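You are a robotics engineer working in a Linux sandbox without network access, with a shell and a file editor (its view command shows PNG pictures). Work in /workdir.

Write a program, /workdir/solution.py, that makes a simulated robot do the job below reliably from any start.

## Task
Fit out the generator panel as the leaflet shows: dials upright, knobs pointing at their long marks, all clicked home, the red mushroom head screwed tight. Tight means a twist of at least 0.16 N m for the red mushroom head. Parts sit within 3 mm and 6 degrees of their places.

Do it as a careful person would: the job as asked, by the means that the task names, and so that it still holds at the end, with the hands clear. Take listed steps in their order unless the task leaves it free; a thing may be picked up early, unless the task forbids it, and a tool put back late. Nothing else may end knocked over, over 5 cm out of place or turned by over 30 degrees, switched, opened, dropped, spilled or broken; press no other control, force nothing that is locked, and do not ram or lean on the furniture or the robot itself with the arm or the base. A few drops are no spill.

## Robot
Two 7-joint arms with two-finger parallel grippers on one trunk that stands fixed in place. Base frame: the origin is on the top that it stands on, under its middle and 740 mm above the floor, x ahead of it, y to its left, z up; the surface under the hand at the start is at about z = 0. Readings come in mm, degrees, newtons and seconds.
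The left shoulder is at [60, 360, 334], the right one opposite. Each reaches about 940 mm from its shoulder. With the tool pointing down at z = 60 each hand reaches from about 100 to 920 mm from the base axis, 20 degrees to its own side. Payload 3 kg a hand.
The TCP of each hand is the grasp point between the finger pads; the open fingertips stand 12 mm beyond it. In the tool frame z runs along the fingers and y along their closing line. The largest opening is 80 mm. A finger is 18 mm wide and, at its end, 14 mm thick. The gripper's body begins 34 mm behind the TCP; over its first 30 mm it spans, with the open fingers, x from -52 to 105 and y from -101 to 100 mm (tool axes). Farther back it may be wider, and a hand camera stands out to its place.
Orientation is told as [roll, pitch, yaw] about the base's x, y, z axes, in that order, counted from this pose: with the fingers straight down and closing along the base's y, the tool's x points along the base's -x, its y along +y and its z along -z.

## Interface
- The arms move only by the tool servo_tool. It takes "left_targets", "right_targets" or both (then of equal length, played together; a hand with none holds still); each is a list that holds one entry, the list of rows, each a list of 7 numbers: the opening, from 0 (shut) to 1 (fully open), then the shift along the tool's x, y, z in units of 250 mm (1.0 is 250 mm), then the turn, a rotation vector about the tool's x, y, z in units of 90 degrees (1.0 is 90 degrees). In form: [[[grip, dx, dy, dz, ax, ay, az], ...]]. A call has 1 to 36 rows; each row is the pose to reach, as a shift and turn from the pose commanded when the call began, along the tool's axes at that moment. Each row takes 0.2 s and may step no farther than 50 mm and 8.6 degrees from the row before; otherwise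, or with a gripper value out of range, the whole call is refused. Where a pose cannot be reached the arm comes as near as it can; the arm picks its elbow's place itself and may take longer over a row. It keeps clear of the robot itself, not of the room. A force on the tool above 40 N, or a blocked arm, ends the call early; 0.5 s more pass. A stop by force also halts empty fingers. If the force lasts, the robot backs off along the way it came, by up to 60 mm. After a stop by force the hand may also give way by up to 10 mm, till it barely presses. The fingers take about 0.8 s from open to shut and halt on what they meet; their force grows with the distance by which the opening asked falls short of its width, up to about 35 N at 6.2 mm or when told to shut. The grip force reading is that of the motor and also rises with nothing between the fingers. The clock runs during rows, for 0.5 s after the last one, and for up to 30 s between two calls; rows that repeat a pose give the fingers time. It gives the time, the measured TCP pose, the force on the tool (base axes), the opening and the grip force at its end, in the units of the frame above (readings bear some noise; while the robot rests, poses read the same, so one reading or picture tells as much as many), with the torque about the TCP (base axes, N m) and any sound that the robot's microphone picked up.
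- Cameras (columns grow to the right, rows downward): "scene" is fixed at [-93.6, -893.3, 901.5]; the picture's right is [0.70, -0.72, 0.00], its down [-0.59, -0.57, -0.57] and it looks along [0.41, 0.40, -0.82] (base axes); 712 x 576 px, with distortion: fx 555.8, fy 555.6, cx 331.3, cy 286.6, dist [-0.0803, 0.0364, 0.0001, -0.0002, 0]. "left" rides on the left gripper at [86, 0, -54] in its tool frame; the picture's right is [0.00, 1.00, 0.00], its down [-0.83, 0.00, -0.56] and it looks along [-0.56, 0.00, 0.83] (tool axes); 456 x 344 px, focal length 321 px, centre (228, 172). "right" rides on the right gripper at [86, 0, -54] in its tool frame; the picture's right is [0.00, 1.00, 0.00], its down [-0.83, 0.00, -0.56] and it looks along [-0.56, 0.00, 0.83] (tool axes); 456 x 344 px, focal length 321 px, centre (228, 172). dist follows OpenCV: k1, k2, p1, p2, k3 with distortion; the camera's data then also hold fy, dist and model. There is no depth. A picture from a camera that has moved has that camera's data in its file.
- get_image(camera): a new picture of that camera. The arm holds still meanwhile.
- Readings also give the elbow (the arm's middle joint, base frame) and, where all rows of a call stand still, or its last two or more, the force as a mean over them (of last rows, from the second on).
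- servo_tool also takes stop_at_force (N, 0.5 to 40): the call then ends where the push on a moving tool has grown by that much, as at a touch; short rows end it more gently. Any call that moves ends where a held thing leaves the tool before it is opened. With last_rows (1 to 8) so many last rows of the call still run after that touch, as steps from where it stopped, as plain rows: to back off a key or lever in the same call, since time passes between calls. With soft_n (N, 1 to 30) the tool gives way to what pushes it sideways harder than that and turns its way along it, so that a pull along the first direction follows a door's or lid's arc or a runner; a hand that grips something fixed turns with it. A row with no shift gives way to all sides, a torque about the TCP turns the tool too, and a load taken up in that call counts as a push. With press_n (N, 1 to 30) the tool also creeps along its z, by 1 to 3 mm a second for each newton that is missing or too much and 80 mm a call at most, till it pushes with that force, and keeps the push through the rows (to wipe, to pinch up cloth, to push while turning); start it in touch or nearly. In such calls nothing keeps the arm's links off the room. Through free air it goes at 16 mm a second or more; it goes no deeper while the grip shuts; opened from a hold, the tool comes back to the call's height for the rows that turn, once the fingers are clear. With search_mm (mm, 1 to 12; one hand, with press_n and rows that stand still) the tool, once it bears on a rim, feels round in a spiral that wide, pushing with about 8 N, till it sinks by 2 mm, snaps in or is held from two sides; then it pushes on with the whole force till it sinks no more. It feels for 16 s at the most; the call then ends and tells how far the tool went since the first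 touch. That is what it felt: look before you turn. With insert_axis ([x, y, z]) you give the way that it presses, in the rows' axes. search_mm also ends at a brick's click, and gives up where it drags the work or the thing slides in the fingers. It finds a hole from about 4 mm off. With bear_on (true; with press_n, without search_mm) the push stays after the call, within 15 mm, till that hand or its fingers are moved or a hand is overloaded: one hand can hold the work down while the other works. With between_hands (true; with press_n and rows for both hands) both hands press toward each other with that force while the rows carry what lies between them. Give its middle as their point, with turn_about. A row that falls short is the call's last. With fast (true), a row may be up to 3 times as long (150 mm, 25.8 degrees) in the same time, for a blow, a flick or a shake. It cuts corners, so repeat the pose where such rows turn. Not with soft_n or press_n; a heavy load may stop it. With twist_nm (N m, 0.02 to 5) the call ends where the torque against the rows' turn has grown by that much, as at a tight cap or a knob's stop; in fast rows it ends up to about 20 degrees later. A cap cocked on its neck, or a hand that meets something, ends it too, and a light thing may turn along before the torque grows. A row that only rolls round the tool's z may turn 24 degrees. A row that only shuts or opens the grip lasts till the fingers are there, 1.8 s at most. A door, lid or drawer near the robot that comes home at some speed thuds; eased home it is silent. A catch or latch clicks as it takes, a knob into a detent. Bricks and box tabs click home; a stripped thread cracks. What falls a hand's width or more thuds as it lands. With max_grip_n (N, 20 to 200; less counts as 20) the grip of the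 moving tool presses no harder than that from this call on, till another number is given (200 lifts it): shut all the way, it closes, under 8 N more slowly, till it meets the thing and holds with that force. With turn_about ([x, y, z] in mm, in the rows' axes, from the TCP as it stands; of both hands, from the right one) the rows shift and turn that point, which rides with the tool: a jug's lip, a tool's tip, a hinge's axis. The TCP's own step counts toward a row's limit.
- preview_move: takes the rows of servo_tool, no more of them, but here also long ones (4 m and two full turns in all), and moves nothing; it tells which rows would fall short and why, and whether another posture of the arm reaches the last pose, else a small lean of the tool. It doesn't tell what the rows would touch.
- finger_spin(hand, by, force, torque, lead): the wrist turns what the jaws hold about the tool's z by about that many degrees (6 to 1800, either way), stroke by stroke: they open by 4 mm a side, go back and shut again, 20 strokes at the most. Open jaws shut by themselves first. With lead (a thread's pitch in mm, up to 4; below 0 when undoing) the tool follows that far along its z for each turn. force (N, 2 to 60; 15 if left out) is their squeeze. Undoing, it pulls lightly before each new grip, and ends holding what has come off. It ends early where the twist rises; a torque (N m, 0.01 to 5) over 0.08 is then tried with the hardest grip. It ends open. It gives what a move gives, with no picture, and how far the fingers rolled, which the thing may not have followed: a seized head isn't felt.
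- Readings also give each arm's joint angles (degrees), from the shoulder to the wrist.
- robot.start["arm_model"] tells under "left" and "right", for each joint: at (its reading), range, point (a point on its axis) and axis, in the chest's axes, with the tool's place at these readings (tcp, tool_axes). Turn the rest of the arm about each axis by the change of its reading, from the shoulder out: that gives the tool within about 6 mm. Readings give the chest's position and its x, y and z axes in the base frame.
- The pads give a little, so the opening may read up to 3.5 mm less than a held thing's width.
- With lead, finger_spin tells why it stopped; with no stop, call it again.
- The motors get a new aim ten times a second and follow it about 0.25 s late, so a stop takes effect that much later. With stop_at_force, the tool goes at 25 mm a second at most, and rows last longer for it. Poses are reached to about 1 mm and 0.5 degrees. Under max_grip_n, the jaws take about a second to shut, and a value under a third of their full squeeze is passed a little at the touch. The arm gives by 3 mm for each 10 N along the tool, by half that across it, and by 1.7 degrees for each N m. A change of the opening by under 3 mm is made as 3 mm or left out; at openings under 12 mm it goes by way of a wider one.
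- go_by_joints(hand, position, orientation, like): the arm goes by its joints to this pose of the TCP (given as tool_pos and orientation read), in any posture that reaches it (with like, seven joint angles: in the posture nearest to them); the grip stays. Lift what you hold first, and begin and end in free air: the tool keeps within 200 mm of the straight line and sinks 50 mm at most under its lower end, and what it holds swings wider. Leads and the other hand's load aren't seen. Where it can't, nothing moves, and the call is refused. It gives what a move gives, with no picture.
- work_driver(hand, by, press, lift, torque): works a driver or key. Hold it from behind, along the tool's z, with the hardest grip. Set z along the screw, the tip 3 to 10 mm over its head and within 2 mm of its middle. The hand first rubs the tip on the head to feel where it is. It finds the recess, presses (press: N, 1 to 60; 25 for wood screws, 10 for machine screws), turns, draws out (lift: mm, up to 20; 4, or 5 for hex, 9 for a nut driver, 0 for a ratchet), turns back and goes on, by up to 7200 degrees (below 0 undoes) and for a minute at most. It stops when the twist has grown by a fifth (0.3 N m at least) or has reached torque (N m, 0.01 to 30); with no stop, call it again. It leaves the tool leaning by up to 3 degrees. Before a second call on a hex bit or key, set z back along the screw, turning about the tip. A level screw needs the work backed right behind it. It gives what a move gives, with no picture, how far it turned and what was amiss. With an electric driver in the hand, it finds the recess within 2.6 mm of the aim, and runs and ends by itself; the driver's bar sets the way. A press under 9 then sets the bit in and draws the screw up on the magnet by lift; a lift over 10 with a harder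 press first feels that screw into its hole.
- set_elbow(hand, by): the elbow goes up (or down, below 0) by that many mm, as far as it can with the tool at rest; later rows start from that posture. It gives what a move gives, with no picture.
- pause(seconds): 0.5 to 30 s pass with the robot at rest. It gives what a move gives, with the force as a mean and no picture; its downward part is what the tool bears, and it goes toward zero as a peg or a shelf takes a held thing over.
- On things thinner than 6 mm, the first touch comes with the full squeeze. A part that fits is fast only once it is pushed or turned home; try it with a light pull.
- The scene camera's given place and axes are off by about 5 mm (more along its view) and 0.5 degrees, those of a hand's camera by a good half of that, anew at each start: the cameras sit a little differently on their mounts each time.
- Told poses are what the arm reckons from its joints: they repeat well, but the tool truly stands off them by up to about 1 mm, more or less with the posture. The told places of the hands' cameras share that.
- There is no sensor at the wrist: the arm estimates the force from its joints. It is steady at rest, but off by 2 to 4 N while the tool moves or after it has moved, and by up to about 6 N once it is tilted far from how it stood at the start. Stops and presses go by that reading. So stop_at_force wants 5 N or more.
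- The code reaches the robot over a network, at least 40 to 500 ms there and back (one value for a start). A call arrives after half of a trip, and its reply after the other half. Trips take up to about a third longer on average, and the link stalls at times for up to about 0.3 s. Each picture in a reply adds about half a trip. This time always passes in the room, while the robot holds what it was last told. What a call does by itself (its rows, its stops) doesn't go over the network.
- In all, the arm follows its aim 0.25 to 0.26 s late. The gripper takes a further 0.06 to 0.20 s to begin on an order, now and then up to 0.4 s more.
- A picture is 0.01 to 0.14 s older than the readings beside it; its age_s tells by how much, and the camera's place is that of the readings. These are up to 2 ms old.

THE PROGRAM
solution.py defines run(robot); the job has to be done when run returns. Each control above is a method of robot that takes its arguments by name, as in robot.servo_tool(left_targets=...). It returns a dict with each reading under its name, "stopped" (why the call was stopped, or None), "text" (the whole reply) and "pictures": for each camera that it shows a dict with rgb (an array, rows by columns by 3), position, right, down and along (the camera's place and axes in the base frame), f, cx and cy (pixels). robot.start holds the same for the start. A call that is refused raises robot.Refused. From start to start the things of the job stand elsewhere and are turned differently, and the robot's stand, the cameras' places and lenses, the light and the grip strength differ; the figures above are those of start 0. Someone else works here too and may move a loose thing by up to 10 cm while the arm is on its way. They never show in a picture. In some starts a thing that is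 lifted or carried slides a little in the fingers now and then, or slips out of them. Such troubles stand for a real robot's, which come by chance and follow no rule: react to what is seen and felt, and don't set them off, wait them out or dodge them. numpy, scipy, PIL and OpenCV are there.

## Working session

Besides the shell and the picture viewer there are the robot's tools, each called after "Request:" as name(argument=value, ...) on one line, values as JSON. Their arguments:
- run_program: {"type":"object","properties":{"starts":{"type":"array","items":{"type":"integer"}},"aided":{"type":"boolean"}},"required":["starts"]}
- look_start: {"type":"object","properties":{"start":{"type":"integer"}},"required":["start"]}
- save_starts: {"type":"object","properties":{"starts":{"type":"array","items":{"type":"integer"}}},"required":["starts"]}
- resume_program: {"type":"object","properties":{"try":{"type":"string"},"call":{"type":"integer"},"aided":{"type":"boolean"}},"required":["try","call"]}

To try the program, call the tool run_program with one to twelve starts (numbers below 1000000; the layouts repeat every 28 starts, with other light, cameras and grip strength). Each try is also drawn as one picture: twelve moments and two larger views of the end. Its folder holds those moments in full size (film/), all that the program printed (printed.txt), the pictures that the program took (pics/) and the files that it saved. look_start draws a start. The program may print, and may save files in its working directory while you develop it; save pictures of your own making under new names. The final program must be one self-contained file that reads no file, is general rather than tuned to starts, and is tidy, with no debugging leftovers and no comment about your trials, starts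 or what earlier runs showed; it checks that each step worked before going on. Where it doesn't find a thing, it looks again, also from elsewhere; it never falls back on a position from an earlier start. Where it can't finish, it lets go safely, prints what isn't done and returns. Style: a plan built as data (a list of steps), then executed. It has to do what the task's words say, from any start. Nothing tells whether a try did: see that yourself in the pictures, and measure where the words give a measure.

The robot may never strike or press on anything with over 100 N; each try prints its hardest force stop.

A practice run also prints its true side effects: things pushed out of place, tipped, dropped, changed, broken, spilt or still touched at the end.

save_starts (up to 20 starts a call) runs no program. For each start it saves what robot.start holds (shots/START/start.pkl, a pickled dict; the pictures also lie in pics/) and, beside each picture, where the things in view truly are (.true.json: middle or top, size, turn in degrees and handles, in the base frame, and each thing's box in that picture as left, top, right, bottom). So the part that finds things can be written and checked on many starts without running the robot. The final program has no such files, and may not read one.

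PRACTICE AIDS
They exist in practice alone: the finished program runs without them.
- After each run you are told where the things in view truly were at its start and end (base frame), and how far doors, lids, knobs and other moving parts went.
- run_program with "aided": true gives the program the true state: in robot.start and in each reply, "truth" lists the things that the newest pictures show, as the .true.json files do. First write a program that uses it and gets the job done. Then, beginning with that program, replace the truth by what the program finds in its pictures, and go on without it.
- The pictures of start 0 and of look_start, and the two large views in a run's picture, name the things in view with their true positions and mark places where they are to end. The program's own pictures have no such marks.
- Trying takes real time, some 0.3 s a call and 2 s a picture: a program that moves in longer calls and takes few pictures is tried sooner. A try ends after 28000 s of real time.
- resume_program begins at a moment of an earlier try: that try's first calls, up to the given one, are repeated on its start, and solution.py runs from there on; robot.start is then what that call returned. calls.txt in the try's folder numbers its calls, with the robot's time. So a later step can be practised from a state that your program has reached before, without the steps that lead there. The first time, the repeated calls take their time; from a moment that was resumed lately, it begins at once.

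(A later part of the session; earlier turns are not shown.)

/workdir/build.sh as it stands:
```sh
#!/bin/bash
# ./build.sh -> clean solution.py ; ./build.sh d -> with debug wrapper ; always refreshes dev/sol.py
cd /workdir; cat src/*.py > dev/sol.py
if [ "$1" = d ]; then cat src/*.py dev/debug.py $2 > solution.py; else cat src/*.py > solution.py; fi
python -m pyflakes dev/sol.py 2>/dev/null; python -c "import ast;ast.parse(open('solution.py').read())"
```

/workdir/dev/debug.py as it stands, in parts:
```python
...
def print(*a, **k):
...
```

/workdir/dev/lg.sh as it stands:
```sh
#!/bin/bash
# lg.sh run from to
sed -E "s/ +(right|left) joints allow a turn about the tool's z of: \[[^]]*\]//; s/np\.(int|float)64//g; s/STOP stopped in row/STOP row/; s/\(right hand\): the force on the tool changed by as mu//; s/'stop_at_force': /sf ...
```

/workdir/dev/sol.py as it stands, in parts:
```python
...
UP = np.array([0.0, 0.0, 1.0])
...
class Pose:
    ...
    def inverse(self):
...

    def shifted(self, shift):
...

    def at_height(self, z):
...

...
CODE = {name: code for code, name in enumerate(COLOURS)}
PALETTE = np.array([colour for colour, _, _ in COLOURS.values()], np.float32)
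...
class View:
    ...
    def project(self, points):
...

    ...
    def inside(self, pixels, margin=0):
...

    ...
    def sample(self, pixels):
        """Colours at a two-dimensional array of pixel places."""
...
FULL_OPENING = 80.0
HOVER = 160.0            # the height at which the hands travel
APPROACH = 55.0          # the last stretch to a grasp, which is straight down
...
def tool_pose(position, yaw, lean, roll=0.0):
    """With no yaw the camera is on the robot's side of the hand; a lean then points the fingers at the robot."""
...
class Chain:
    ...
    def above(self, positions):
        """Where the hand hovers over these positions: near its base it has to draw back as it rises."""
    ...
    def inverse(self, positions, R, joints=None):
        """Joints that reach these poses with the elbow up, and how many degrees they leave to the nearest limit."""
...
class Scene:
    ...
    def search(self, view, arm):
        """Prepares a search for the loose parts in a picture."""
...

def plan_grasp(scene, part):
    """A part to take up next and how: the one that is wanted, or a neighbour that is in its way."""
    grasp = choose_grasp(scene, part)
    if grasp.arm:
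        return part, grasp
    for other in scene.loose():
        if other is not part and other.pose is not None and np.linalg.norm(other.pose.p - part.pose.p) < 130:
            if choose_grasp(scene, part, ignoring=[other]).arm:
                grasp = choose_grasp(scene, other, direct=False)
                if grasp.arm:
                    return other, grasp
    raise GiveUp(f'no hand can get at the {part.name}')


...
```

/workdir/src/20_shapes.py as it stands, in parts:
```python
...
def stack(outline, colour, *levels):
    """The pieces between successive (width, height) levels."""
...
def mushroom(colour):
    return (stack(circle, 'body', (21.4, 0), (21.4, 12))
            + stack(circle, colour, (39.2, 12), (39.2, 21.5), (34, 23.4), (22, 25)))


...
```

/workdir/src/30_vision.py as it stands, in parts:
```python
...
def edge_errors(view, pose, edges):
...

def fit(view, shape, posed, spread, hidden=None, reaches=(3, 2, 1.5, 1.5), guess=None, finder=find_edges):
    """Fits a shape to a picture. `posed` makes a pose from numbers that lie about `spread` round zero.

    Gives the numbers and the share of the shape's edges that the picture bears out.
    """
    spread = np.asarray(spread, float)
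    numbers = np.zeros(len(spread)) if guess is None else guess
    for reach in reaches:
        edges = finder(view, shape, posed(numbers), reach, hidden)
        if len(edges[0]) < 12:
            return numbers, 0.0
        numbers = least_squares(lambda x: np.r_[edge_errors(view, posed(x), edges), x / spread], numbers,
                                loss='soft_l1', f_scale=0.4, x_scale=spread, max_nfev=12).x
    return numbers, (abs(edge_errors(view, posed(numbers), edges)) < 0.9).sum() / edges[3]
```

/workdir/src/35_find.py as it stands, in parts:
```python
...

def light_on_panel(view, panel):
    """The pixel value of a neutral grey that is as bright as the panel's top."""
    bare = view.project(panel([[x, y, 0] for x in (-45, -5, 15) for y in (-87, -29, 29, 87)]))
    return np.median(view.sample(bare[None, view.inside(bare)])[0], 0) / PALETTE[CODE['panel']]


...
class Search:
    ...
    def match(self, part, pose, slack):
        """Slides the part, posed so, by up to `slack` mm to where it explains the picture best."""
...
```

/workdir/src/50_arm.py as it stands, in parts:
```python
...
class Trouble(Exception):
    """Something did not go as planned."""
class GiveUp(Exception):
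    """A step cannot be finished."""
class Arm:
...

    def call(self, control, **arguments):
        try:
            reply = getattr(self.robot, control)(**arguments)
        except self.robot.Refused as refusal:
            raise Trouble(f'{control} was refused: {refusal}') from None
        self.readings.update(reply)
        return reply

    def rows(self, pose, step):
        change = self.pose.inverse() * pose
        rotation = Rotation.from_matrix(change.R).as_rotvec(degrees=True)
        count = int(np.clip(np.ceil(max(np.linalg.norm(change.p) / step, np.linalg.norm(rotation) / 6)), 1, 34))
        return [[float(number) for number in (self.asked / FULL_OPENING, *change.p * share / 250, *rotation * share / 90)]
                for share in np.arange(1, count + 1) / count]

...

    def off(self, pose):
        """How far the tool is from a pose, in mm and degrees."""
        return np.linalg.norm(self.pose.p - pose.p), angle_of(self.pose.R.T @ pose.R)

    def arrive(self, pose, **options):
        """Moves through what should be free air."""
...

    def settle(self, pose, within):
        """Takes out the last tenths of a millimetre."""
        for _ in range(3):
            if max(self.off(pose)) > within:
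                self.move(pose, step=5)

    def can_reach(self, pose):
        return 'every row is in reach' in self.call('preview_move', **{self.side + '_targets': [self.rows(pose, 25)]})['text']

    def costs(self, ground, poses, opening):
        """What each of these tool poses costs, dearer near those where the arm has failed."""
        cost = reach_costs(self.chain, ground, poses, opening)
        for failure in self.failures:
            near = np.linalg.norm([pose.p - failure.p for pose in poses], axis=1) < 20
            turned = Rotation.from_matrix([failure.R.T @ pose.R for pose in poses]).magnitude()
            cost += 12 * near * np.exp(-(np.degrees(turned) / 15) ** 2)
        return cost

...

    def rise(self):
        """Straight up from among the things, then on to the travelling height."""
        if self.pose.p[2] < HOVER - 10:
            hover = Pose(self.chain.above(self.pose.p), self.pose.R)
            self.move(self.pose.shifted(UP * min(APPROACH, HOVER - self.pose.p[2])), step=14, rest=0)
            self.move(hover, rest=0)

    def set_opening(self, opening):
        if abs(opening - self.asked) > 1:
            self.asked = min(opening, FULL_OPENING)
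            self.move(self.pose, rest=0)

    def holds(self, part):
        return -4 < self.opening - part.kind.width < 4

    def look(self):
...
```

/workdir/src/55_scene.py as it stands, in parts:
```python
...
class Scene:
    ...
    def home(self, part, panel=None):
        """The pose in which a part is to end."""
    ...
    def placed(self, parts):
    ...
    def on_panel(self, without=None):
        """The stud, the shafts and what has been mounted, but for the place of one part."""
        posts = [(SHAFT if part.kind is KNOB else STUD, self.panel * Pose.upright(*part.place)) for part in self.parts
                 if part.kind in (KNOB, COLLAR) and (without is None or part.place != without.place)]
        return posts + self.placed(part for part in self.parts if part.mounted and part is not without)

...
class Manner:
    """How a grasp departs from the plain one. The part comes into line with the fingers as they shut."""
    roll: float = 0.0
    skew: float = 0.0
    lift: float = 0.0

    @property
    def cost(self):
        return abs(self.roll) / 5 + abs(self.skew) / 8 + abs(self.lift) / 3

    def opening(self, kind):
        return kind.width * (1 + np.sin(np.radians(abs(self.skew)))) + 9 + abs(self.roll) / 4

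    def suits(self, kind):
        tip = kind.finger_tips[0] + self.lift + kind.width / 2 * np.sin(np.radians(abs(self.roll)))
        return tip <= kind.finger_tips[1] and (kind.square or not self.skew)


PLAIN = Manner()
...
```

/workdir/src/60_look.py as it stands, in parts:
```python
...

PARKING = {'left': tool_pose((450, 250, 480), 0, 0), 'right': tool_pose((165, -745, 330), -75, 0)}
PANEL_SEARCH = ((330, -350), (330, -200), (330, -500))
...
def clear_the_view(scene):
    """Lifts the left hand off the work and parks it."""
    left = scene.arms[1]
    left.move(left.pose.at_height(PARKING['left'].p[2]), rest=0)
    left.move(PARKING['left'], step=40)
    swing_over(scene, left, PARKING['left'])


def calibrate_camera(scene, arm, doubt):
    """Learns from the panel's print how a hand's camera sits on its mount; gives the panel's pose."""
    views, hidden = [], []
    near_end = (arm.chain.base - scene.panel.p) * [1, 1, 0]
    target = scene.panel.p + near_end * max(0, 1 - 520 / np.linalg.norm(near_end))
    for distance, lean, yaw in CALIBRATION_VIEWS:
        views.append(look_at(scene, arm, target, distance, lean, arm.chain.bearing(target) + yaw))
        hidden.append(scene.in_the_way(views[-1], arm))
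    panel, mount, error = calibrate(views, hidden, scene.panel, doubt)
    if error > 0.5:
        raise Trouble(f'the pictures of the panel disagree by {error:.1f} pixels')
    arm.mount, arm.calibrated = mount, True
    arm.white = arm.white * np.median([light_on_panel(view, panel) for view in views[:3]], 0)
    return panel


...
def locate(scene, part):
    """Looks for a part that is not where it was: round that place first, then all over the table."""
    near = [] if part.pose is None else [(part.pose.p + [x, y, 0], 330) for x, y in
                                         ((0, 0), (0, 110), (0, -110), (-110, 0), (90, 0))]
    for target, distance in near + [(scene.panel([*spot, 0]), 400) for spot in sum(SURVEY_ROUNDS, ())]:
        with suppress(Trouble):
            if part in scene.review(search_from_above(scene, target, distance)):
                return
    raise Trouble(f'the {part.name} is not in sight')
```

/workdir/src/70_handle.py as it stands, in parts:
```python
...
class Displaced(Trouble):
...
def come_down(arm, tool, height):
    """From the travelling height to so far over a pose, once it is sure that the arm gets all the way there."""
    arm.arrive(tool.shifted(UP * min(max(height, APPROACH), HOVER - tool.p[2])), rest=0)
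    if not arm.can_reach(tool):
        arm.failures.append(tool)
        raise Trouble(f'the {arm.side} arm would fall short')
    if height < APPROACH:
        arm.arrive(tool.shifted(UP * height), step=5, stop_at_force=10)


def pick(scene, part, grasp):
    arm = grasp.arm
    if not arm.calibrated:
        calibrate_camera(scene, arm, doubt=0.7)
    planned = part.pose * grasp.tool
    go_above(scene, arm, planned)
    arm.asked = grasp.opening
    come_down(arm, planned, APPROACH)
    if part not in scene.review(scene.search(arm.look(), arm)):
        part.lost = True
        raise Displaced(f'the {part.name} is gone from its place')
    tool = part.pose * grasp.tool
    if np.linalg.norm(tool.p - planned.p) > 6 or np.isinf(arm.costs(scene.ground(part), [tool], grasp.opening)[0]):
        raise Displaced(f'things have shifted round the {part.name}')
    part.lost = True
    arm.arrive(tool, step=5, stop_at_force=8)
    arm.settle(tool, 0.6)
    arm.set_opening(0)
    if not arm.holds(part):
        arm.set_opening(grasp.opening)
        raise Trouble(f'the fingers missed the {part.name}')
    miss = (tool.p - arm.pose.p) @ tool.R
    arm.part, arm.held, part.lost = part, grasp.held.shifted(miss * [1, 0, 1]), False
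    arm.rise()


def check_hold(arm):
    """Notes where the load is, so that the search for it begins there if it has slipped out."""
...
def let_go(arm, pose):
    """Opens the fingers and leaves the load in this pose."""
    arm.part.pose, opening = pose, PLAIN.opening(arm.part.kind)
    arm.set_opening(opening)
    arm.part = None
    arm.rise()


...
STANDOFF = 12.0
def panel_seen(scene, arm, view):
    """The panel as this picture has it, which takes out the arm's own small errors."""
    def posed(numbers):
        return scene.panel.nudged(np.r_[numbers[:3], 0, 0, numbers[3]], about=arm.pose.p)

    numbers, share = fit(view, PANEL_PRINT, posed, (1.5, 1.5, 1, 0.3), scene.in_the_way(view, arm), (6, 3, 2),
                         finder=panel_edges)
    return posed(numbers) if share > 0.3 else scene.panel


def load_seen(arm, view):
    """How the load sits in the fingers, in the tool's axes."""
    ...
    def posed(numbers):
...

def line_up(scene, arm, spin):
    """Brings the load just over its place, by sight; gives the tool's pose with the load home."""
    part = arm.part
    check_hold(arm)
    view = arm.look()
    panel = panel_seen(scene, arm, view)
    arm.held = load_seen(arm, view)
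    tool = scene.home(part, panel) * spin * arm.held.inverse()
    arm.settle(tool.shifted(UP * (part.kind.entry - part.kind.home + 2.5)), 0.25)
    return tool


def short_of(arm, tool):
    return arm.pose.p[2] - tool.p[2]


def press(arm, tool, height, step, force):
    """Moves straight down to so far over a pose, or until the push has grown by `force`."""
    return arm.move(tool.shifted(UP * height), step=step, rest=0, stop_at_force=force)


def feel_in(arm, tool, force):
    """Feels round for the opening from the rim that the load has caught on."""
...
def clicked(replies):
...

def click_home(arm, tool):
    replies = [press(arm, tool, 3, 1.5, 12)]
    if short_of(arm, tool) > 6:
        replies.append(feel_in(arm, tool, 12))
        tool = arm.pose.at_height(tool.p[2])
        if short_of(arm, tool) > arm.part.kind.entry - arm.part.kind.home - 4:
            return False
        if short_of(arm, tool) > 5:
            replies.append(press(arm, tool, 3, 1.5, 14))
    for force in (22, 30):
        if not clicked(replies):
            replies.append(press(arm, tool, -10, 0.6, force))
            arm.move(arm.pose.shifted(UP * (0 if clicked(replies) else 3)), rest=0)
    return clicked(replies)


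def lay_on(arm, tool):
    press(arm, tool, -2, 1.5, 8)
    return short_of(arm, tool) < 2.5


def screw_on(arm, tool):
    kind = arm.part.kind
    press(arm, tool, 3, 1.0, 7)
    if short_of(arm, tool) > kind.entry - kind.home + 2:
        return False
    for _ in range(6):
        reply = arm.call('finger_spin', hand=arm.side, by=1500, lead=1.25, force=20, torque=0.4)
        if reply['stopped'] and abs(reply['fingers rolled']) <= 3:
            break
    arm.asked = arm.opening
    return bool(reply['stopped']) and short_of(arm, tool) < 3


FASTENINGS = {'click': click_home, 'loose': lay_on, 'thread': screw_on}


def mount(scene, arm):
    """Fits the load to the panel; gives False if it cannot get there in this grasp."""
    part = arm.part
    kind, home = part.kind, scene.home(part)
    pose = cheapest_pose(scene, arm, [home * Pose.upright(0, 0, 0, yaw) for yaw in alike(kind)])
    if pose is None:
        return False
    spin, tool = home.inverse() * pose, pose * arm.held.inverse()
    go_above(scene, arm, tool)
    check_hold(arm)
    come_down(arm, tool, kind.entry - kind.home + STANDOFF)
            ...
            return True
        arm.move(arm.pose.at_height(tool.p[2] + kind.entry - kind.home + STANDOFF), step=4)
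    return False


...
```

View /workdir/view/a.png

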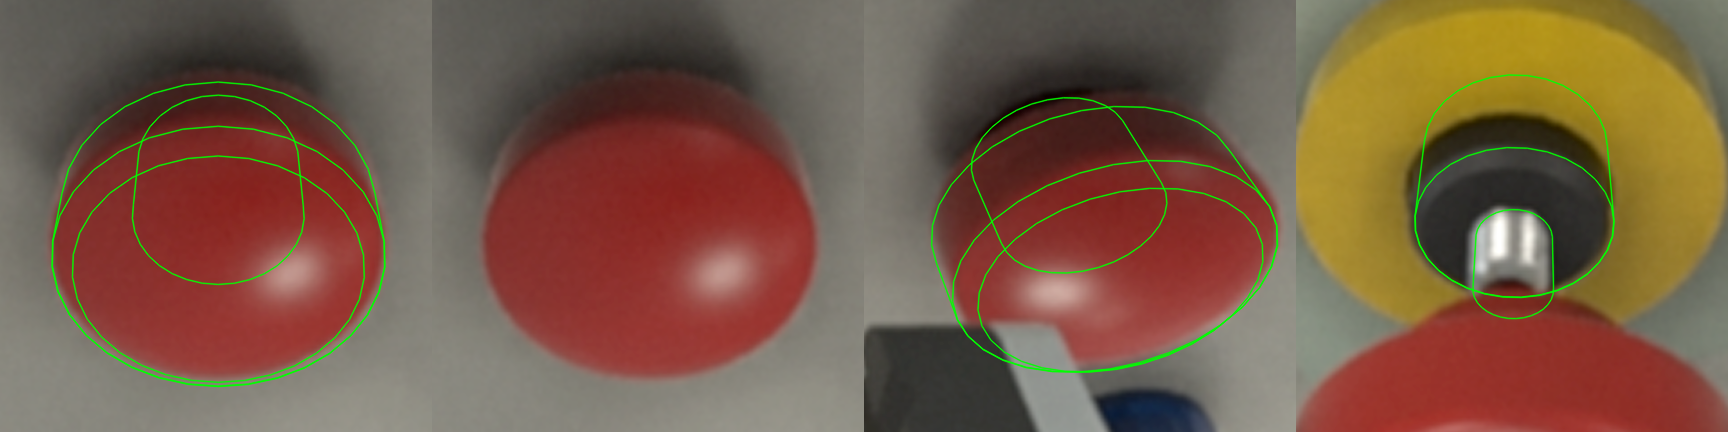

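```bash
cd /workdir; cat > dev/ed.py <<'EOF'
def sub(f,a,b):
    f='/workdir/src/'+f if not f.startswith('/') else f
    s=open(f).read();assert s.count(a)==1,(f,a,s.count(a));open(f,'w').write(s.replace(a,b))
def between(f,a,b,new):
    f='/workdir/src/'+f if not f.startswith('/') else f
    s=open(f).read();assert s.count(a)==1,(f,a,s.count(a));i=s.index(a);j=s.index(b,i+1) if b else len(s);open(f,'w').write(s[:i]+new+s[j:])
EOF
cd dev; python - <<'EOF'
from ed import *
sub('30_vision.py','''def fit(view''','''def softened(errors):
    """Errors in pixels, shrunk so that the large ones count less."""
    return errors * np.sqrt(2 / (1 + np.hypot(1, errors / 0.4)))


def fit(view''')
sub('30_vision.py','''np.r_[edge_errors(view, posed(x), edges), x / spread], numbers,
                                loss='soft_l1', f_scale=0.4, x_scale=spread, max_nfev=12).x''','''np.r_[softened(edge_errors(view, posed(x), edges)), x / spread], numbers,
                                x_scale=spread, max_nfev=12).x''')
sub('20_shapes.py',"stack(circle, 'body', (21.4, 0), (21.4, 12))\n            + stack(circle, colour, (39.2, 12), (39.2, 21.5), (34, 23.4), (22, 25)))","stack(circle, colour, (21.4, 0), (21.4, 10.5))\n            + stack(circle, colour, (39.2, 10.5), (39.2, 21), (34, 23), (22, 25)))")
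sub('60_look.py',"tool_pose((450, 250, 480), 0, 0)","tool_pose((380, 560, 560), 30, 0)")
between('50_arm.py','    def rows(','    def off(','''    def rows(self, poses, step):
        """The rows that take the tool through these poses along straight lines, `step` mm a row."""
        changes = [np.zeros(6)]
        for pose in poses:
            change = self.pose.inverse() * pose
            goal = np.r_[change.p, Rotation.from_matrix(change.R).as_rotvec(degrees=True)]
            distance, angle = np.linalg.norm((goal - changes[-1]).reshape(2, 3), axis=1)
            count = int(np.clip(np.ceil(max(distance / step, angle / 7)), 1, 34 // len(poses)))
            changes += list(np.linspace(changes[-1], goal, count + 1)[1:])
        return [[self.asked / FULL_OPENING, *(change / np.repeat([250, 90], 3)).tolist()] for change in changes[1:]]

    def play(self, rows, **options):
        return self.call('servo_tool', **{self.side + '_targets': [rows]}, **options)

    def move(self, *poses, step=25.0, rest=0, **options):
        rows = self.rows(poses, step)
        return self.play(rows + rows[-1:] * rest, **options)

    def roll(self, degrees, **options):
        """Turns the tool about its own axis."""
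        count = int(np.ceil(abs(degrees) / 18))
        return self.play([[self.asked / FULL_OPENING, 0, 0, 0, 0, 0, degrees * (k + 1) / count / 90] for k in range(count)],
                         **options)

''')
between('50_arm.py','    def settle(','    def costs(','''    def can_reach(self, pose):
        reply = self.call('preview_move', **{self.side + '_targets': [self.rows([pose], 25)]})
        return 'every row is in reach' in reply['text']

''')
between('50_arm.py','    def rise(','    def holds(','''    def rise(self):
        """Straight up from among the things, then on to the travelling height."""
        if self.pose.p[2] < HOVER - 10:
            self.move(self.pose.shifted(UP * min(APPROACH, HOVER - self.pose.p[2])),
                      Pose(self.chain.above(self.pose.p), self.pose.R), step=18)

    def set_opening(self, opening):
        if abs(opening - self.asked) > 1:
            self.asked = float(min(opening, FULL_OPENING))
            self.move(self.pose)

''')
sub('50_arm.py','''    def call(self''','''    @property
    def force(self):
        return np.array(self.readings[self.side + '_contact_force'], float)

    def call(self''')
sub('60_look.py',"[2]), rest=0)\n    left.move(PARKING['left'], step=40)","[2]))\n    left.move(PARKING['left'], step=40)")
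sub('60_look.py','''    raise Trouble(f'the {part.name} is not in sight')''','''    raise GiveUp(f'the {part.name} is not in sight')''')
sub('55_scene.py','''        return posts + self.placed(part for part in self.parts if part.mounted and part is not without)''','''        return posts + [([piece for piece in part.shape if piece[2][0, 2] + part.kind.home > 0], part.pose)
                        for part in self.parts if part.mounted and part is not without]''')
f='70_handle.py'
sub(f,"HOVER - tool.p[2])), rest=0)","HOVER - tool.p[2])))")
sub(f,"step=5, stop_at_force=10)","step=5, rest=1, stop_at_force=10)")
sub(f,'''    arm.arrive(tool, step=5, stop_at_force=8)
    arm.settle(tool, 0.6)
''','''    arm.arrive(tool, step=5, rest=1, stop_at_force=8)
''')
sub(f,'''part, grasp.held.shifted(miss * [1, 0, 1]), False
''','''part, grasp.held.shifted(miss * [1, 0, 1]), False
    arm.look()
''')
sub(f,"(1.5, 1.5, 1, 0.3), scene","(0.3, 0.3, 0.2, 0.04), scene")
between(f,'def line_up(','def short_of','''def line_up(scene, arm, spin):
    """Brings the load over its place, by sight; gives the tool's pose with the load home."""
    check_hold(arm)
    view = arm.look()
    panel = panel_seen(scene, arm, view)
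    load_seen(arm, view)
    tool = scene.home(arm.part, panel) * spin * arm.held.inverse()
    for _ in range(2):
        arm.move(tool.at_height(arm.pose.p[2] - 2), step=3, rest=1)
        if np.linalg.norm((arm.pose.p - tool.p)[:2]) < 0.7:
            break
    return tool


''')
sub(f,"step=step, rest=0, stop_at_force=force)","step=step, stop_at_force=force)")
between(f,'def click_home(','FASTENINGS =','''def click_home(arm, tool):
    caught = (arm.part.kind.entry - arm.part.kind.home) * 0.65
    replies = [press(arm, tool, 3, 1.5, 12)]
    if short_of(arm, tool) > caught and not clicked(replies):
        replies.append(feel_in(arm, tool, 12))
        tool = arm.pose.at_height(tool.p[2])
        if short_of(arm, tool) > caught and not clicked(replies):
            return False
    for force in (22, 30):
        if not clicked(replies):
            replies.append(press(arm, tool, -10, 0.7, force))
        if not clicked(replies):
            arm.move(arm.pose.shifted(3 * UP))
    return clicked(replies)


def lay_on(arm, tool):
    press(arm, tool, -2, 1.5, 8)
    return short_of(arm, tool) < 10


def start_thread(arm, tool):
    """Turns the load on the stud's end till it drops on to the thread, and tries with a light pull that it has taken."""
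    press(arm, tool, 0, 1.0, 7)
    touch = arm.pose.p[2]
    arm.roll(70, press_n=6)
    if touch - arm.pose.p[2] < 2:
        arm.move(arm.pose, rest=3, press_n=7, search_mm=3)
    arm.roll(60, press_n=6)
    arm.move(arm.pose.shifted(arm.force * [0.15, 0.15, 0]))
    seated = arm.pose
    if not arm.move(seated.shifted(5 * UP), step=0.7, stop_at_force=7)['stopped']:
        return False
    return True


def screw_on(arm, tool):
    if not start_thread(arm, tool):
        return False
    for _ in range(6):
        reply = arm.call('finger_spin', hand=arm.side, by=1500, lead=1.25, force=20, torque=0.4)
        if 'torque' in (reply['stopped'] or '') and abs(reply['fingers rolled']) <= 3:
            arm.asked = arm.opening
            return True
    return False


''')
sub(f,"arm.move(arm.pose.at_height(tool.p[2] + kind.entry - kind.home + STANDOFF), step=4)","over = tool.shifted(UP * (kind.entry - kind.home + STANDOFF))\n        arm.move(arm.pose.at_height(over.p[2]), over, step=4)")
sub(f,"arm.part.pose, opening = pose, PLAIN.opening(arm.part.kind)\n    arm.set_opening(opening)","arm.part.pose = pose\n    arm.set_opening(max(arm.asked, PLAIN.opening(arm.part.kind)))")
EOF
cd ..; ./build.sh d
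```

```text
(no output)
```

Request:
run_program(starts=[5,8,9,10], aided=true)

```text
start 5: the program ran to its end; ended at 643 s after 352 calls; force stops 0; side effects: none; picture: runs/021_start5/film.png
truly, at the start (base frame, mm): yellow stop collar middle [487.0, -153.0, 5.0], turned -104.0 degrees; black panel meter middle [133.0, -83.0, 21.0], turned -65.0 degrees; grey panel meter middle [493.0, -67.0, 21.0], turned -103.0 degrees; white panel meter middle [385.0, -52.0, 21.0], turned -105.0 degrees; white pilot lamp middle [362.0, -657.0, 19.0], turned -88.0 degrees; yellow pilot lamp middle [201.0, -490.0, 19.0], turned -69.0 degrees; green pilot lamp middle [287.0, -549.0, 19.0], turned -100.0 degrees; blue pilot lamp middle [468.0, -594.0, 19.0], turned -91.0 degrees; red pilot lamp middle [417.0, -538.0, 19.0], turned -91.0 degrees; square green pushbutton middle [348.0, -554.0, 19.0], turned -87.0 degrees; square red pushbutton middle [470.0, -545.0, 19.0], turned -123.0 degrees; square black pushbutton middle [141.0, -529.0, 19.0], turned -94.0 degrees; black pointer knob middle [168.0, -232.0, 10.0], turned -58.0 degrees; blue pointer knob middle [294.0, -79.0, 10.0], turned -99.0 degrees; red mushroom head middle [370.0, -139.0, 13.0], turned -96.0 degrees; teal caddy middle [333.0, 125.0, 14.0], turned -90.0 degrees
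truly, at the end (base frame, mm): black pointer knob middle [268.0, -408.0, 60.0], turned -88.0 degrees
black meter: the black meter is gone from its place
black knob: go_by_joints was refused: it found no way there; nothing moved

start 8: the program crashed; ended at 602 s after 275 calls; force stops 0; side effects: none; picture: runs/021_start8/film.png
truly, at the start (base frame, mm): yellow stop collar middle [447.0, -242.0, 5.0], turned -85.0 degrees; grey panel meter middle [420.0, -150.0, 21.0], turned -81.0 degrees; white panel meter middle [329.0, -160.0, 21.0], turned -112.0 degrees; white pilot lamp middle [408.0, -751.0, 19.0], turned -87.0 degrees; yellow pilot lamp middle [292.0, -663.0, 19.0], turned -85.0 degrees; green pilot lamp middle [357.0, -748.0, 19.0], turned -107.0 degrees; blue pilot lamp middle [423.0, -677.0, 19.0], turned -101.0 degrees; red pilot lamp middle [236.0, -713.0, 19.0], turned -100.0 degrees; square green pushbutton middle [376.0, -674.0, 19.0], turned -86.0 degrees; square red pushbutton middle [483.0, -689.0, 19.0], turned -68.0 degrees; square black pushbutton middle [169.0, -621.0, 19.0], turned -106.0 degrees; red mushroom head middle [358.0, -246.0, 13.0], turned -112.0 degrees; leaflet middle [604.0, -415.0, 133.0], turned -85.0 degrees
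truly, at the end (base frame, mm): yellow stop collar middle [390.0, -561.0, 55.0], turned -152.0 degrees; white panel meter middle [390.0, -490.0, 41.0], turned -90.0 degrees; red pilot lamp middle [325.0, -566.0, 45.0], turned -47.0 degrees; black pointer knob middle [184.0, -264.0, 10.0], turned -115.0 degrees; blue pointer knob middle [260.0, -182.0, 10.0], turned -72.0 degrees; red mushroom head middle [390.0, -562.0, 78.0], turned 143.0 degrees; teal caddy middle [333.0, 25.0, 14.0], turned -90.0 degrees
Traceback (most recent call last):
  File "solution.py", line 1644, in run
    try: _run(robot)
         ~~~~^^^^^^^
  File "solution.py", line 1565, in run
    step.action(scene)
    ~~~~~~~~~~~^^^^^^^
  File "solution.py", line 1623, in g
    r = f(*a, **k)
  File "solution.py", line 1526, in fit_part
    pick(scene, taken, grasp)
    ~~~~^^^^^^^^^^^^^^^^^^^^^
  File "solution.py", line 1302, in pick
    calibrate_camera(scene, arm, doubt=0.7)
    ~~~~~~~~~~~~~~~~^^^^^^^^^^^^^^^^^^^^^^^
  File "solution.py", line 1213, in calibrate_camera
    arm.white = arm.white * np.median([light_on_panel(view, panel) for view in views[:3]], 0)
                                       ~~~~~~~~~~~~~~^^^^^^^^^^^^^
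  File "solution.py", line 457, in light_on_panel
    return np.median(view.sample(bare[None, view.inside(bare)])[0], 0) / PALETTE[CODE['panel']]
                     ~~~~~~~~~~~^^^^^^^^^^^^^^^^^^^^^^^^^^^^^^^
  File "solution.py", line 284, in sample
    return cv2.remap(self.image, pixels[..., 0], pixels[..., 1], cv2.INTER_CUBIC, borderMode=cv2.BORDER_REPLICATE)
           ~~~~~~~~~^^^^^^^^^^^^^^^^^^^^^^^^^^^^^^^^^^^^^^^^^^^^^^^^^^^^^^^^^^^^^^^^^^^^^^^^^^^^^^^^^^^^^^^^^^^^^^
cv2.error: OpenCV(4.12.0) /io/opencv/modules/imgproc/src/imgwarp.cpp:1703: error: (-215:Assertion failed) !_map1.empty() in function 'remap'

start 9: the program crashed; ended at 58 s after 35 calls; force stops 0; side effects: none; picture: runs/021_start9/film.png
truly, at the start (base frame, mm): yellow stop collar middle [480.0, -139.0, 5.0], turned -72.0 degrees; black panel meter middle [120.0, -93.0, 21.0], turned -110.0 degrees; grey panel meter middle [416.0, -45.0, 21.0], turned -83.0 degrees; white panel meter middle [236.0, -60.0, 21.0], turned -77.0 degrees; white pilot lamp middle [372.0, -616.0, 19.0], turned -103.0 degrees; yellow pilot lamp middle [266.0, -579.0, 19.0], turned -89.0 degrees; green pilot lamp middle [189.0, -641.0, 19.0], turned -117.0 degrees; blue pilot lamp middle [419.0, -542.0, 19.0], turned -90.0 degrees; red pilot lamp middle [165.0, -502.0, 19.0], turned -86.0 degrees; square green pushbutton middle [354.0, -549.0, 19.0], turned -79.0 degrees; square red pushbutton middle [423.0, -646.0, 19.0], turned -77.0 degrees; square black pushbutton middle [212.0, -578.0, 19.0], turned -92.0 degrees; black pointer knob middle [194.0, -246.0, 10.0], turned -102.0 degrees; blue pointer knob middle [205.0, -135.0, 10.0], turned -119.0 degrees; red mushroom head middle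 [354.0, -136.0, 13.0], turned -92.0 degrees; leaflet middle [592.0, -445.0, 133.0], turned -95.0 degrees
truly, at the end (base frame, mm): yellow stop collar middle [480.0, -139.0, 5.0], turned -72.0 degrees; black panel meter middle [120.0, -93.0, 21.0], turned -110.0 degrees; grey panel meter middle [416.0, -45.0, 21.0], turned -83.0 degrees; white panel meter middle [236.0, -60.0, 21.0], turned -77.0 degrees; white pilot lamp middle [372.0, -616.0, 19.0], turned -103.0 degrees; yellow pilot lamp middle [266.0, -579.0, 19.0], turned -89.0 degrees; blue pilot lamp middle [419.0, -542.0, 19.0], turned -90.0 degrees; red pilot lamp middle [165.0, -502.0, 19.0], turned -86.0 degrees; square green pushbutton middle [354.0, -549.0, 19.0], turned -79.0 degrees; square red pushbutton middle [423.0, -646.0, 19.0], turned -77.0 degrees; black pointer knob middle [194.0, -246.0, 10.0], turned -102.0 degrees; blue pointer knob middle [205.0, -135.0, 10.0], turned -119.0 degrees; red mushroom head middle [354.0, -136.0, 13.0], turned -92.0 degrees; teal caddy middle [333.0, 125.0, 14.0], turned -90.0 degrees
Traceback (most recent call last):
  File "solution.py", line 1644, in run
    try: _run(robot)
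         ~~~~^^^^^^^
  File "solution.py", line 1565, in run
    step.action(scene)
    ~~~~~~~~~~~^^^^^^^
  File "solution.py", line 1623, in g
    r = f(*a, **k)
  File "solution.py", line 1526, in fit_part
    pick(scene, taken, grasp)
    ~~~~^^^^^^^^^^^^^^^^^^^^^
  File "solution.py", line 1302, in pick
    calibrate_camera(scene, arm, doubt=0.7)
    ~~~~~~~~~~~~~~~~^^^^^^^^^^^^^^^^^^^^^^^
  File "solution.py", line 1213, in calibrate_camera
    arm.white = arm.white * np.median([light_on_panel(view, panel) for view in views[:3]], 0)
                                       ~~~~~~~~~~~~~~^^^^^^^^^^^^^
  File "solution.py", line 457, in light_on_panel
    return np.median(view.sample(bare[None, view.inside(bare)])[0], 0) / PALETTE[CODE['panel']]
                     ~~~~~~~~~~~^^^^^^^^^^^^^^^^^^^^^^^^^^^^^^^
  File "solution.py", line 284, in sample
    return cv2.remap(self.image, pixels[..., 0], pixels[..., 1], cv2.INTER_CUBIC, borderMode=cv2.BORDER_REPLICATE)
           ~~~~~~~~~^^^^^^^^^^^^^^^^^^^^^^^^^^^^^^^^^^^^^^^^^^^^^^^^^^^^^^^^^^^^^^^^^^^^^^^^^^^^^^^^^^^^^^^^^^^^^^
cv2.error: OpenCV(4.12.0) /io/opencv/modules/imgproc/src/imgwarp.cpp:1703: error: (-215:Assertion failed) !_map1.empty() in function 'remap'

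start 10: the program ran to its end; ended at 601 s after 304 calls; force stops 0; side effects: none; picture: runs/021_start10/film.png
truly, at the start (base frame, mm): yellow stop collar middle [444.0, -257.0, 5.0], turned -83.0 degrees; black panel meter middle [221.0, -145.0, 21.0], turned -104.0 degrees; grey panel meter middle [435.0, -169.0, 21.0], turned -76.0 degrees; white panel meter middle [313.0, -147.0, 21.0], turned -86.0 degrees; white pilot lamp middle [358.0, -728.0, 19.0], turned -97.0 degrees; yellow pilot lamp middle [259.0, -634.0, 19.0], turned -97.0 degrees; green pilot lamp middle [232.0, -747.0, 19.0], turned -102.0 degrees; blue pilot lamp middle [473.0, -667.0, 19.0], turned -82.0 degrees; red pilot lamp middle [267.0, -697.0, 19.0], turned -82.0 degrees; square green pushbutton middle [344.0, -674.0, 19.0], turned -85.0 degrees; square red pushbutton middle [414.0, -740.0, 19.0], turned -59.0 degrees; square black pushbutton middle [197.0, -650.0, 19.0], turned -81.0 degrees; black pointer knob middle [292.0, -218.0, 10.0], turned -96.0 degrees; blue pointer knob middle [207.0, -231.0, 10.0], turned -95.0 degrees; red mushroom head middle [351.0, -215.0, 13.0], turned -99.0 degrees; leaflet middle [602.0, -462.0, 133.0], turned -90.0 degrees
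truly, at the end (base frame, mm): square green pushbutton middle [268.0, -334.0, 45.0], turned 0.0 degrees; blue pointer knob middle [268.0, -566.0, 60.0], turned -90.0 degrees
```

```bash
cd /workdir; for r in runs/02[1-4]*; do echo $r; tail -1 $r/log.txt; done
```

```text
runs/021_start10
[304  927s] END
runs/021_start5
[352 1044s] END
runs/021_start8
[275  943s] END
runs/021_start9
[ 35   91s] END
```

```bash
cd /workdir; for s in 5 8 10; do echo "## $s"; dev/lg.sh 021_start$s | grep -E "calibrate|plan_grasp|load_seen|FEEL|PRINT|panel_seen" | sed -E 's/\|\| fit.*//; s/\([0-9.]+s\)//; s/^\[ *([0-9]+) +[0-9]+s\]/\1/; s/load_seen.*prior/   /;s/panel_seen shift at place/  P/;s/plan_grasp//' | awk '/^[0-9]+  +(P|err)/{printf " %s", substr($0,index($0," "));next}{printf "\n%s",$0}' | sed -E 's/ +/ /g'; echo; done
```

```text
## 5

12 calibrate [ 329.7 -349.5 50. ] yaw 0.27 mount [1.59, 0.02, 0.78, 0.25, -0.1, 0.23] err 0.11 
26 black meter cost 1.8 right [132.4 -83. 46.9] y25.2 l20.0 r0.0 direct 
30 PRINT black meter: the black meter is gone from its place
34 black meter cost 1.4 right [ 180.8 -102.1 46.9] y26.3 l20.0 r0.0 direct P [ 0.4 -0.3 0.1] yaw 0.01 err [0.2 0.2 0.6] yaw -0.1 tilt 0.2/0 foot 62.1/62.0 
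52 grey meter cost 1.8 right [492.7 -66.8 45.2] y77.2 l5.0 r0.0 direct P [-0.1 -0.6 -0.3] yaw -0.07 err [ 0.4 -0.1 0.1] yaw 0.2 tilt 0.4/0 foot 61.6/62.0 
70 white meter cost 2.1 right [384.3 -51.8 45.2] y74.9 l5.0 r0.0 direct P [-0.1 -0.8 -0.3] yaw -0.04 err [ 0.6 -0.4 -0.4] yaw 0.0 tilt 0.2/0 foot 62.1/62.0 
88 yellow collar cost 0.6 right [ 486. -151.6 14.5] y-180.0 l0.0 r0.0 direct P [-0.2 -0.5 -0.1] yaw 0.01 err [-0. 0.6 -0.4] yaw 0.0 tilt 0.4/1 foot 86.1/86.0 
105 red mushroom head cost 0.8 right [ 368.7 -139.1 21. ] y67.5 l0.0 r0.0 direct P [-0.4 -0.1 0.2] yaw 0.02 err [ 1. -0.3 0.3] yaw -0.0 tilt 0.0/0 foot 86.3/86.0 
128 white lamp cost 0.5 right [ 361.8 -656. 40.9] y-45.0 l20.0 r0.0 direct P [ 0.7 -0.2 0.1] yaw -0.03 err [-0.6 -0.1 -0.5] yaw 0.0 tilt 0.4/1 foot 62.5/62.0 
146 yellow lamp cost 18.2 right [ 201.1 -489.3 41.4] y-15.0 l30.0 r8.0 RELAY 
161 yellow lamp cost 0.6 right [140. 12. 41.2] y60.0 l25.0 r0.0 direct P [ 0.4 -0.2 0.1] yaw -0.03 err [0.7 0.1 3.8] yaw -0.0 tilt 0.1/1 foot 62.8/58.0 
179 green lamp cost 0.7 right [ 286.4 -548.9 41.2] y-45.0 l25.0 r0.0 direct P [ 0. -0.2 -0. ] yaw -0.01 err [-0.5 0.1 -0.6] yaw -0.0 tilt 0.4/1 foot 62.4/62.0 
197 blue lamp cost 2.3 right [ 467.3 -592.8 40.9] y37.5 l20.0 r0.0 direct P [ 0. -0.4 -0.1] yaw -0.01 err [-0.1 -0.7 -0.2] yaw -0.0 tilt 0.3/1 foot 61.8/61.0 
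216 red lamp cost 2.1 right [ 416.2 -538.3 40.4] y-60.0 l15.0 r0.0 direct P [-0.6 -0.5 0. ] yaw -0.00 err [-0. -0. -0.6] yaw 0.0 tilt 0.2/0 foot 62.4/62.0 
234 green button cost 1.7 right [ 347.4 -554.9 41.4] y-87.1 l30.0 r0.0 direct P [0.9 0.2 0. ] yaw -0.02 err [0.3 0.5 0.2] yaw 0.4 tilt 0.1/1 foot 62.2/62.0 
253 red button cost 5.1 right [ 468.7 -544.5 41.5] y-122.8 l35.0 r0.0 direct P [ 0.5 0.3 -0.1] yaw -0.03 err [ 0.5 0.3 -0.2] yaw 0.0 tilt 0.1/0 foot 62.8/63.0 
271 black button cost 3.2 right [ 140.9 -528.9 41.5] y-94.0 l35.0 r-0.0 direct P [ 0.4 0.1 -0.1] yaw -0.04 err [ 0.6 -0.1 -0.1] yaw 0.3 tilt 0.4/0 foot 61.9/62.0 
289 black knob cost 12.8 left [ 168.1 -231.7 17.5] y-155.9 l0.0 r8.0 RELAY 
298 calibrate [ 331.3 -349.2 50. ] yaw 0.23 mount [0.53, 2.88, -2.43, 0.01, -0.05, -0.04] err 0.12 
299 PRINT black knob: go_by_joints was refused: it found no way there; nothing moved
299 black knob cost 14.3 left [ 168.1 -231.7 18.2] y9.1 l5.0 r-8.0 RELAY 
314 black knob cost 1.1 right [ 398. -102. 20.4] y45.0 l30.0 r0.0 direct P [ 0.2 -0. -0.1] yaw -0.02 err [-0.3 -0.7 -0.4] yaw -1.8 tilt 0.1/0 foot 75.1/75.0 
333 blue knob cost 1.9 right [293.8 -79.3 20.4] y-0.5 l30.0 r0.0 direct P [-0.2 -0.3 0. ] yaw -0.01 err [ 0.2 0. -0. ] yaw 0.1 tilt 0.2/0 foot 74.5/74.0 
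## 8

12 calibrate [ 330.3 -450.2 50. ] yaw -0.18 mount [-2.28, 0.23, -2.6, -0.25, -0.08, -0.09] err 0.11 
26 black meter cost 4.1 right [ 172.9 -152.8 47.2] y78.0 l25.0 r0.0 direct P [-0.2 0.5 0.1] yaw -0.07 err [-0.1 0.4 -0.2] yaw 0.2 tilt 0.2/0 foot 62.3/63.0 
44 grey meter cost 1.5 right [ 420.2 -150.2 46.4] y8.9 l15.0 r0.0 direct P [-0.1 0.1 0.1] yaw 0.00 err [ 0.2 -0.1 -0.2] yaw -0.2 tilt 0.4/1 foot 62.3/62.0 
62 white meter cost 2.2 right [ 329.2 -160.4 45.2] y67.7 l5.0 r0.0 direct P [0.1 0.3 0.1] yaw -0.03 err [ 0.2 -0.1 -0.3] yaw 0.0 tilt 0.2/0 foot 62.2/63.0 
77 FEEL_IN
81 yellow collar cost 0.5 right [ 447.3 -242.3 14.5] y22.5 l0.0 r0.0 direct P [-0.1 0.4 0. ] yaw 0.03 err [ 0.4 -0.4 -0.6] yaw 0.0 tilt 0.5/1 foot 85.9/86.0 
98 red mushroom head cost 1.4 right [ 357.7 -246.7 21. ] y75.0 l0.0 r0.0 direct P [ 0.1 0.5 -0.1] yaw 0.04 err [-0.2 -0.5 -0.5] yaw -0.0 tilt 0.2/0 foot 85.5/86.0 
122 white lamp cost 0.5 right [ 407.9 -751.4 41.2] y-45.0 l25.0 r0.0 direct P [ 0.1 -0. -0.1] yaw 0.01 err [ 0. -0. 0.3] yaw 0.0 tilt 0.0/0 foot 62.3/62.0 
140 yellow lamp cost 0.6 right [ 291.7 -663.8 41.2] y-52.5 l25.0 r0.0 direct P [ 0.1 -0.2 0.1] yaw -0.01 err [ 0.7 -0.7 -0.2] yaw -0.0 tilt 0.0/0 foot 61.8/62.0 
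158 green lamp cost 0.5 right [ 356.5 -748.7 41.2] y-52.5 l25.0 r0.0 direct P [0.2 0.1 0.1] yaw 0.03 err [ 0.2 -0.4 -0.6] yaw -0.0 tilt 0.1/1 foot 62.4/63.0 
176 blue lamp cost 0.6 right [ 423.2 -677. 40.9] y-30.0 l20.0 r0.0 direct P [ 0.3 0. -0. ] yaw 0.01 err [ 0.2 -0.1 -0.5] yaw -0.0 tilt 0.1/0 foot 61.5/62.0 
194 red lamp cost 1.5 right [ 235.4 -713.2 39.9] y-60.0 l10.0 r0.0 direct P [0.3 0.2 0.1] yaw 0.03 err [-0.2 -0.1 0.3] yaw 0.0 tilt 0.1/0 foot 61.3/61.0 
209 FEEL_IN
212 green button cost 1.5 right [ 375.6 -674.2 41.4] y-85.7 l30.0 r0.0 direct P [-0.1 -0.1 0. ] yaw -0.01 err [-0.1 -0.2 -0.1] yaw 0.9 tilt 0.1/1 foot 61.9/62.0 
227 FEEL_IN
230 red button cost 1.3 right [ 483.4 -689.9 41.4] y-68.0 l30.0 r0.0 direct P [ 0.1 -0.1 -0. ] yaw -0.02 err [-0.9 0.2 0.4] yaw -0.5 tilt 0.1/0 foot 62.4/62.0 
248 black button cost 1.6 right [ 168.8 -621.5 41.4] y-106.1 l30.0 r0.0 direct P [ 0.4 0.1 -0. ] yaw 0.03 err [-0.1 0.2 0.3] yaw 0.0 tilt 0.1/0 foot 62.3/62.0 
266 black knob cost 11.5 left [ 184.9 -263.9 18.9] y-176.0 l-10.0 r0.0 RELAY 
275 calibrate [ 330.2 -450.4 50. ] yaw -0.16 mount [2.83, -1.46, 0.15, -0.02, -0.03, 0.0] err 0.08 
 calibrate_camera(scene, arm, doubt=0.7)
 File "solution.py", line 1213, in calibrate_camera
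## 10

12 calibrate [ 330.4 -449.8 50. ] yaw 0.07 mount [0.65, -1.51, -3.66, 0.41, 0.2, -0.06] err 0.11 
26 black meter cost 3.3 right [ 221.2 -145.3 46.9] y76.5 l20.0 r0.0 direct P [ 0.3 -0.2 0. ] yaw -0.02 err [0.1 0.3 0.1] yaw 0.0 tilt 0.2/0 foot 62.6/62.0 
45 grey meter cost 1.4 right [ 435.6 -168.6 46.4] y14.7 l15.0 r0.0 direct P [-0.1 0.1 -0.2] yaw 0.01 err [ 0.9 -0.3 0.1] yaw -0.9 tilt 0.0/0 foot 61.6/62.0 
63 white meter cost 1.8 right [ 314.2 -145.7 46.4] y3.5 l15.0 r0.0 direct P [-0.3 -0.1 0.2] yaw 0.01 err [-0.4 -0.7 -0.5] yaw 0.1 tilt 0.2/0 foot 62.0/62.0 
81 yellow collar cost 0.5 right [ 444.7 -256.8 14.5] y-150.0 l0.0 r0.0 direct P [-0.1 -0.2 0. ] yaw 0.00 err [0.4 0.1 0.5] yaw -0.0 tilt 0.1/0 foot 86.0/86.0 
98 red mushroom head cost 1.1 right [ 351.4 -213.4 21. ] y127.5 l0.0 r0.0 direct P [-0.4 0.1 -0.1] yaw 0.01 err [ 0.7 -0.9 0.5] yaw -0.0 tilt 0.4/0 foot 85.5/85.0 
121 white lamp cost 0.6 right [ 357.9 -728.4 41.2] y-52.5 l25.0 r0.0 direct P [0.2 0.3 0.3] yaw -0.01 err [ 0.1 -0.2 -0.6] yaw -0.0 tilt 0.4/0 foot 61.4/62.0 
139 yellow lamp cost 0.8 right [ 258.5 -634.1 41.2] y-75.0 l25.0 r0.0 direct P [0.3 0.2 0.1] yaw -0.01 err [0.2 0.2 0.2] yaw -0.0 tilt 0.2/0 foot 62.2/62.0 
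157 green lamp cost 0.6 right [ 232. -747.4 41.2] y-67.5 l25.0 r0.0 direct P [-0.1 0. 0.2] yaw 0.02 err [-0.6 -0.3 -0.2] yaw 0.0 tilt 0.2/0 foot 62.8/63.0 
175 blue lamp cost 1.3 right [ 472.7 -667.8 40.9] y-112.5 l20.0 r0.0 direct P [-0.2 -0.1 -0.1] yaw 0.01 err [-0.4 -1. -0.4] yaw -0.0 tilt 0.1/0 foot 61.6/62.0 
193 red lamp cost 1.5 right [ 266.5 -696.7 39.9] y-60.0 l10.0 r0.0 direct P [-0.5 -0.3 0.1] yaw 0.02 err [-0.3 -0.6 -0.1] yaw 0.0 tilt 0.1/0 foot 61.9/62.0 
211 green button cost 1.5 right [ 344.2 -673.5 41.4] y-85.1 l30.0 r0.0 direct P [0.1 0.2 0.1] yaw -0.01 err [-0.5 0. -0.3] yaw -0.1 tilt 0.1/0 foot 61.7/62.0 
229 red button cost 1.2 right [ 413.4 -740.6 41.4] y-59.8 l30.0 r0.0 direct P [0.2 0.3 0.3] yaw -0.01 err [-0.4 -0.4 -0.7] yaw 0.0 tilt 0.2/0 foot 62.3/63.0 
247 black button cost 1.2 right [ 196.5 -649. 41.4] y-81.7 l30.0 r0.0 direct P [0.1 0.1 0.4] yaw -0.02 err [-0.7 -0. -0.4] yaw -0.7 tilt 0.3/1 foot 61.6/62.0 
265 black knob cost 5.0 right [ 292.8 -217.9 20.5] y40.5 l35.0 r0.0 direct P [ 0. -0.2 0.4] yaw 0.01 err [ 0.9 -0.3 0.3] yaw 0.9 tilt 0.3/0 foot 74.8/75.0 
284 blue knob cost 6.5 right [ 207.6 -230.2 20.5] y47.6 l35.0 r0.0 direct P [-0.1 -0.1 0.1] yaw 0.00 err [ 0.2 -0.3 -0.1] yaw 0.4 tilt 0.3/1 foot 75.4/75.0 
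```

```bash
cd /workdir/dev
cat > sum.sh <<'EOF'
#!/bin/bash
for r in /workdir/runs/$1*; do b=$(basename $r); echo "## $b $(tail -1 $r/log.txt)"; /workdir/dev/lg.sh $b | python3 -c "
import sys,re
for l in sys.stdin:
    l=re.sub(r'\s+',' ',l.strip());n=re.match(r'\[ ?(\d+)',l);n=n and n.group(1)
    if 'plan_grasp' in l and ('RELAY' in l or float(re.search(r'cost (\S+)',l).group(1))>8): print('  ',n,l.split('plan_grasp')[1][:100])
    if 'load_seen' in l:
        m=re.search(r'load_seen (.*): prior err \[(.*?)\] yaw (\S+) tilt (\S+)/(\S+) ',l)
        if m and (max(abs(float(x)) for x in m.group(2).split())>1.5 or abs(float(m.group(3)))>2.5 or float(m.group(5))>1.5): print('  ',n,'SLIDE',m.group(0)[10:])
    if 'FEEL_IN' in l: print('  ',n,'feel')
    if 'PRINT' in l or 'Error' in l or 'passed its limit' in l: print('  ',n,l[11:170])
    if 'search_mm\': (3' in l: print('  ',n,'thread search')
"; done
EOF
chmod +x sum.sh; python - <<'EOF'
from ed import *
between('35_find.py','def light_on_panel','\n\n# ----','''def light_on_panel(views, panel):
    """The pixel value of a neutral grey that is as bright as the panel's top."""
    bare = panel([[x, y, 0] for x in (-45, -5, 15) for y in (-140, -87, -29, 29, 87, 140)])
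    shades = np.vstack([view.sample(view.project(bare)[None])[0][view.inside(view.project(bare))] for view in views])
    return np.median(shades, 0) / PALETTE[CODE['panel']]
''')
sub('60_look.py',"np.median([light_on_panel(view, panel) for view in views[:3]], 0)","light_on_panel(views, panel)")
between('60_look.py',"    near_end = ","    for distance, lean","""    target = scene.panel([0, np.clip(arm.chain.base[1] - scene.panel.p[1], -120, 120) * (arm.side == 'left'), 0])
""")
sub('60_look.py',"scene.panel([0, np.clip(arm.chain.base[1] - scene.panel.p[1], -120, 120) * (arm.side == 'left'), 0])","scene.panel([0, 120 if arm.side == 'left' else 0, 0])")
EOF
cd ..; ./build.sh d
```

```text
(no output)
```

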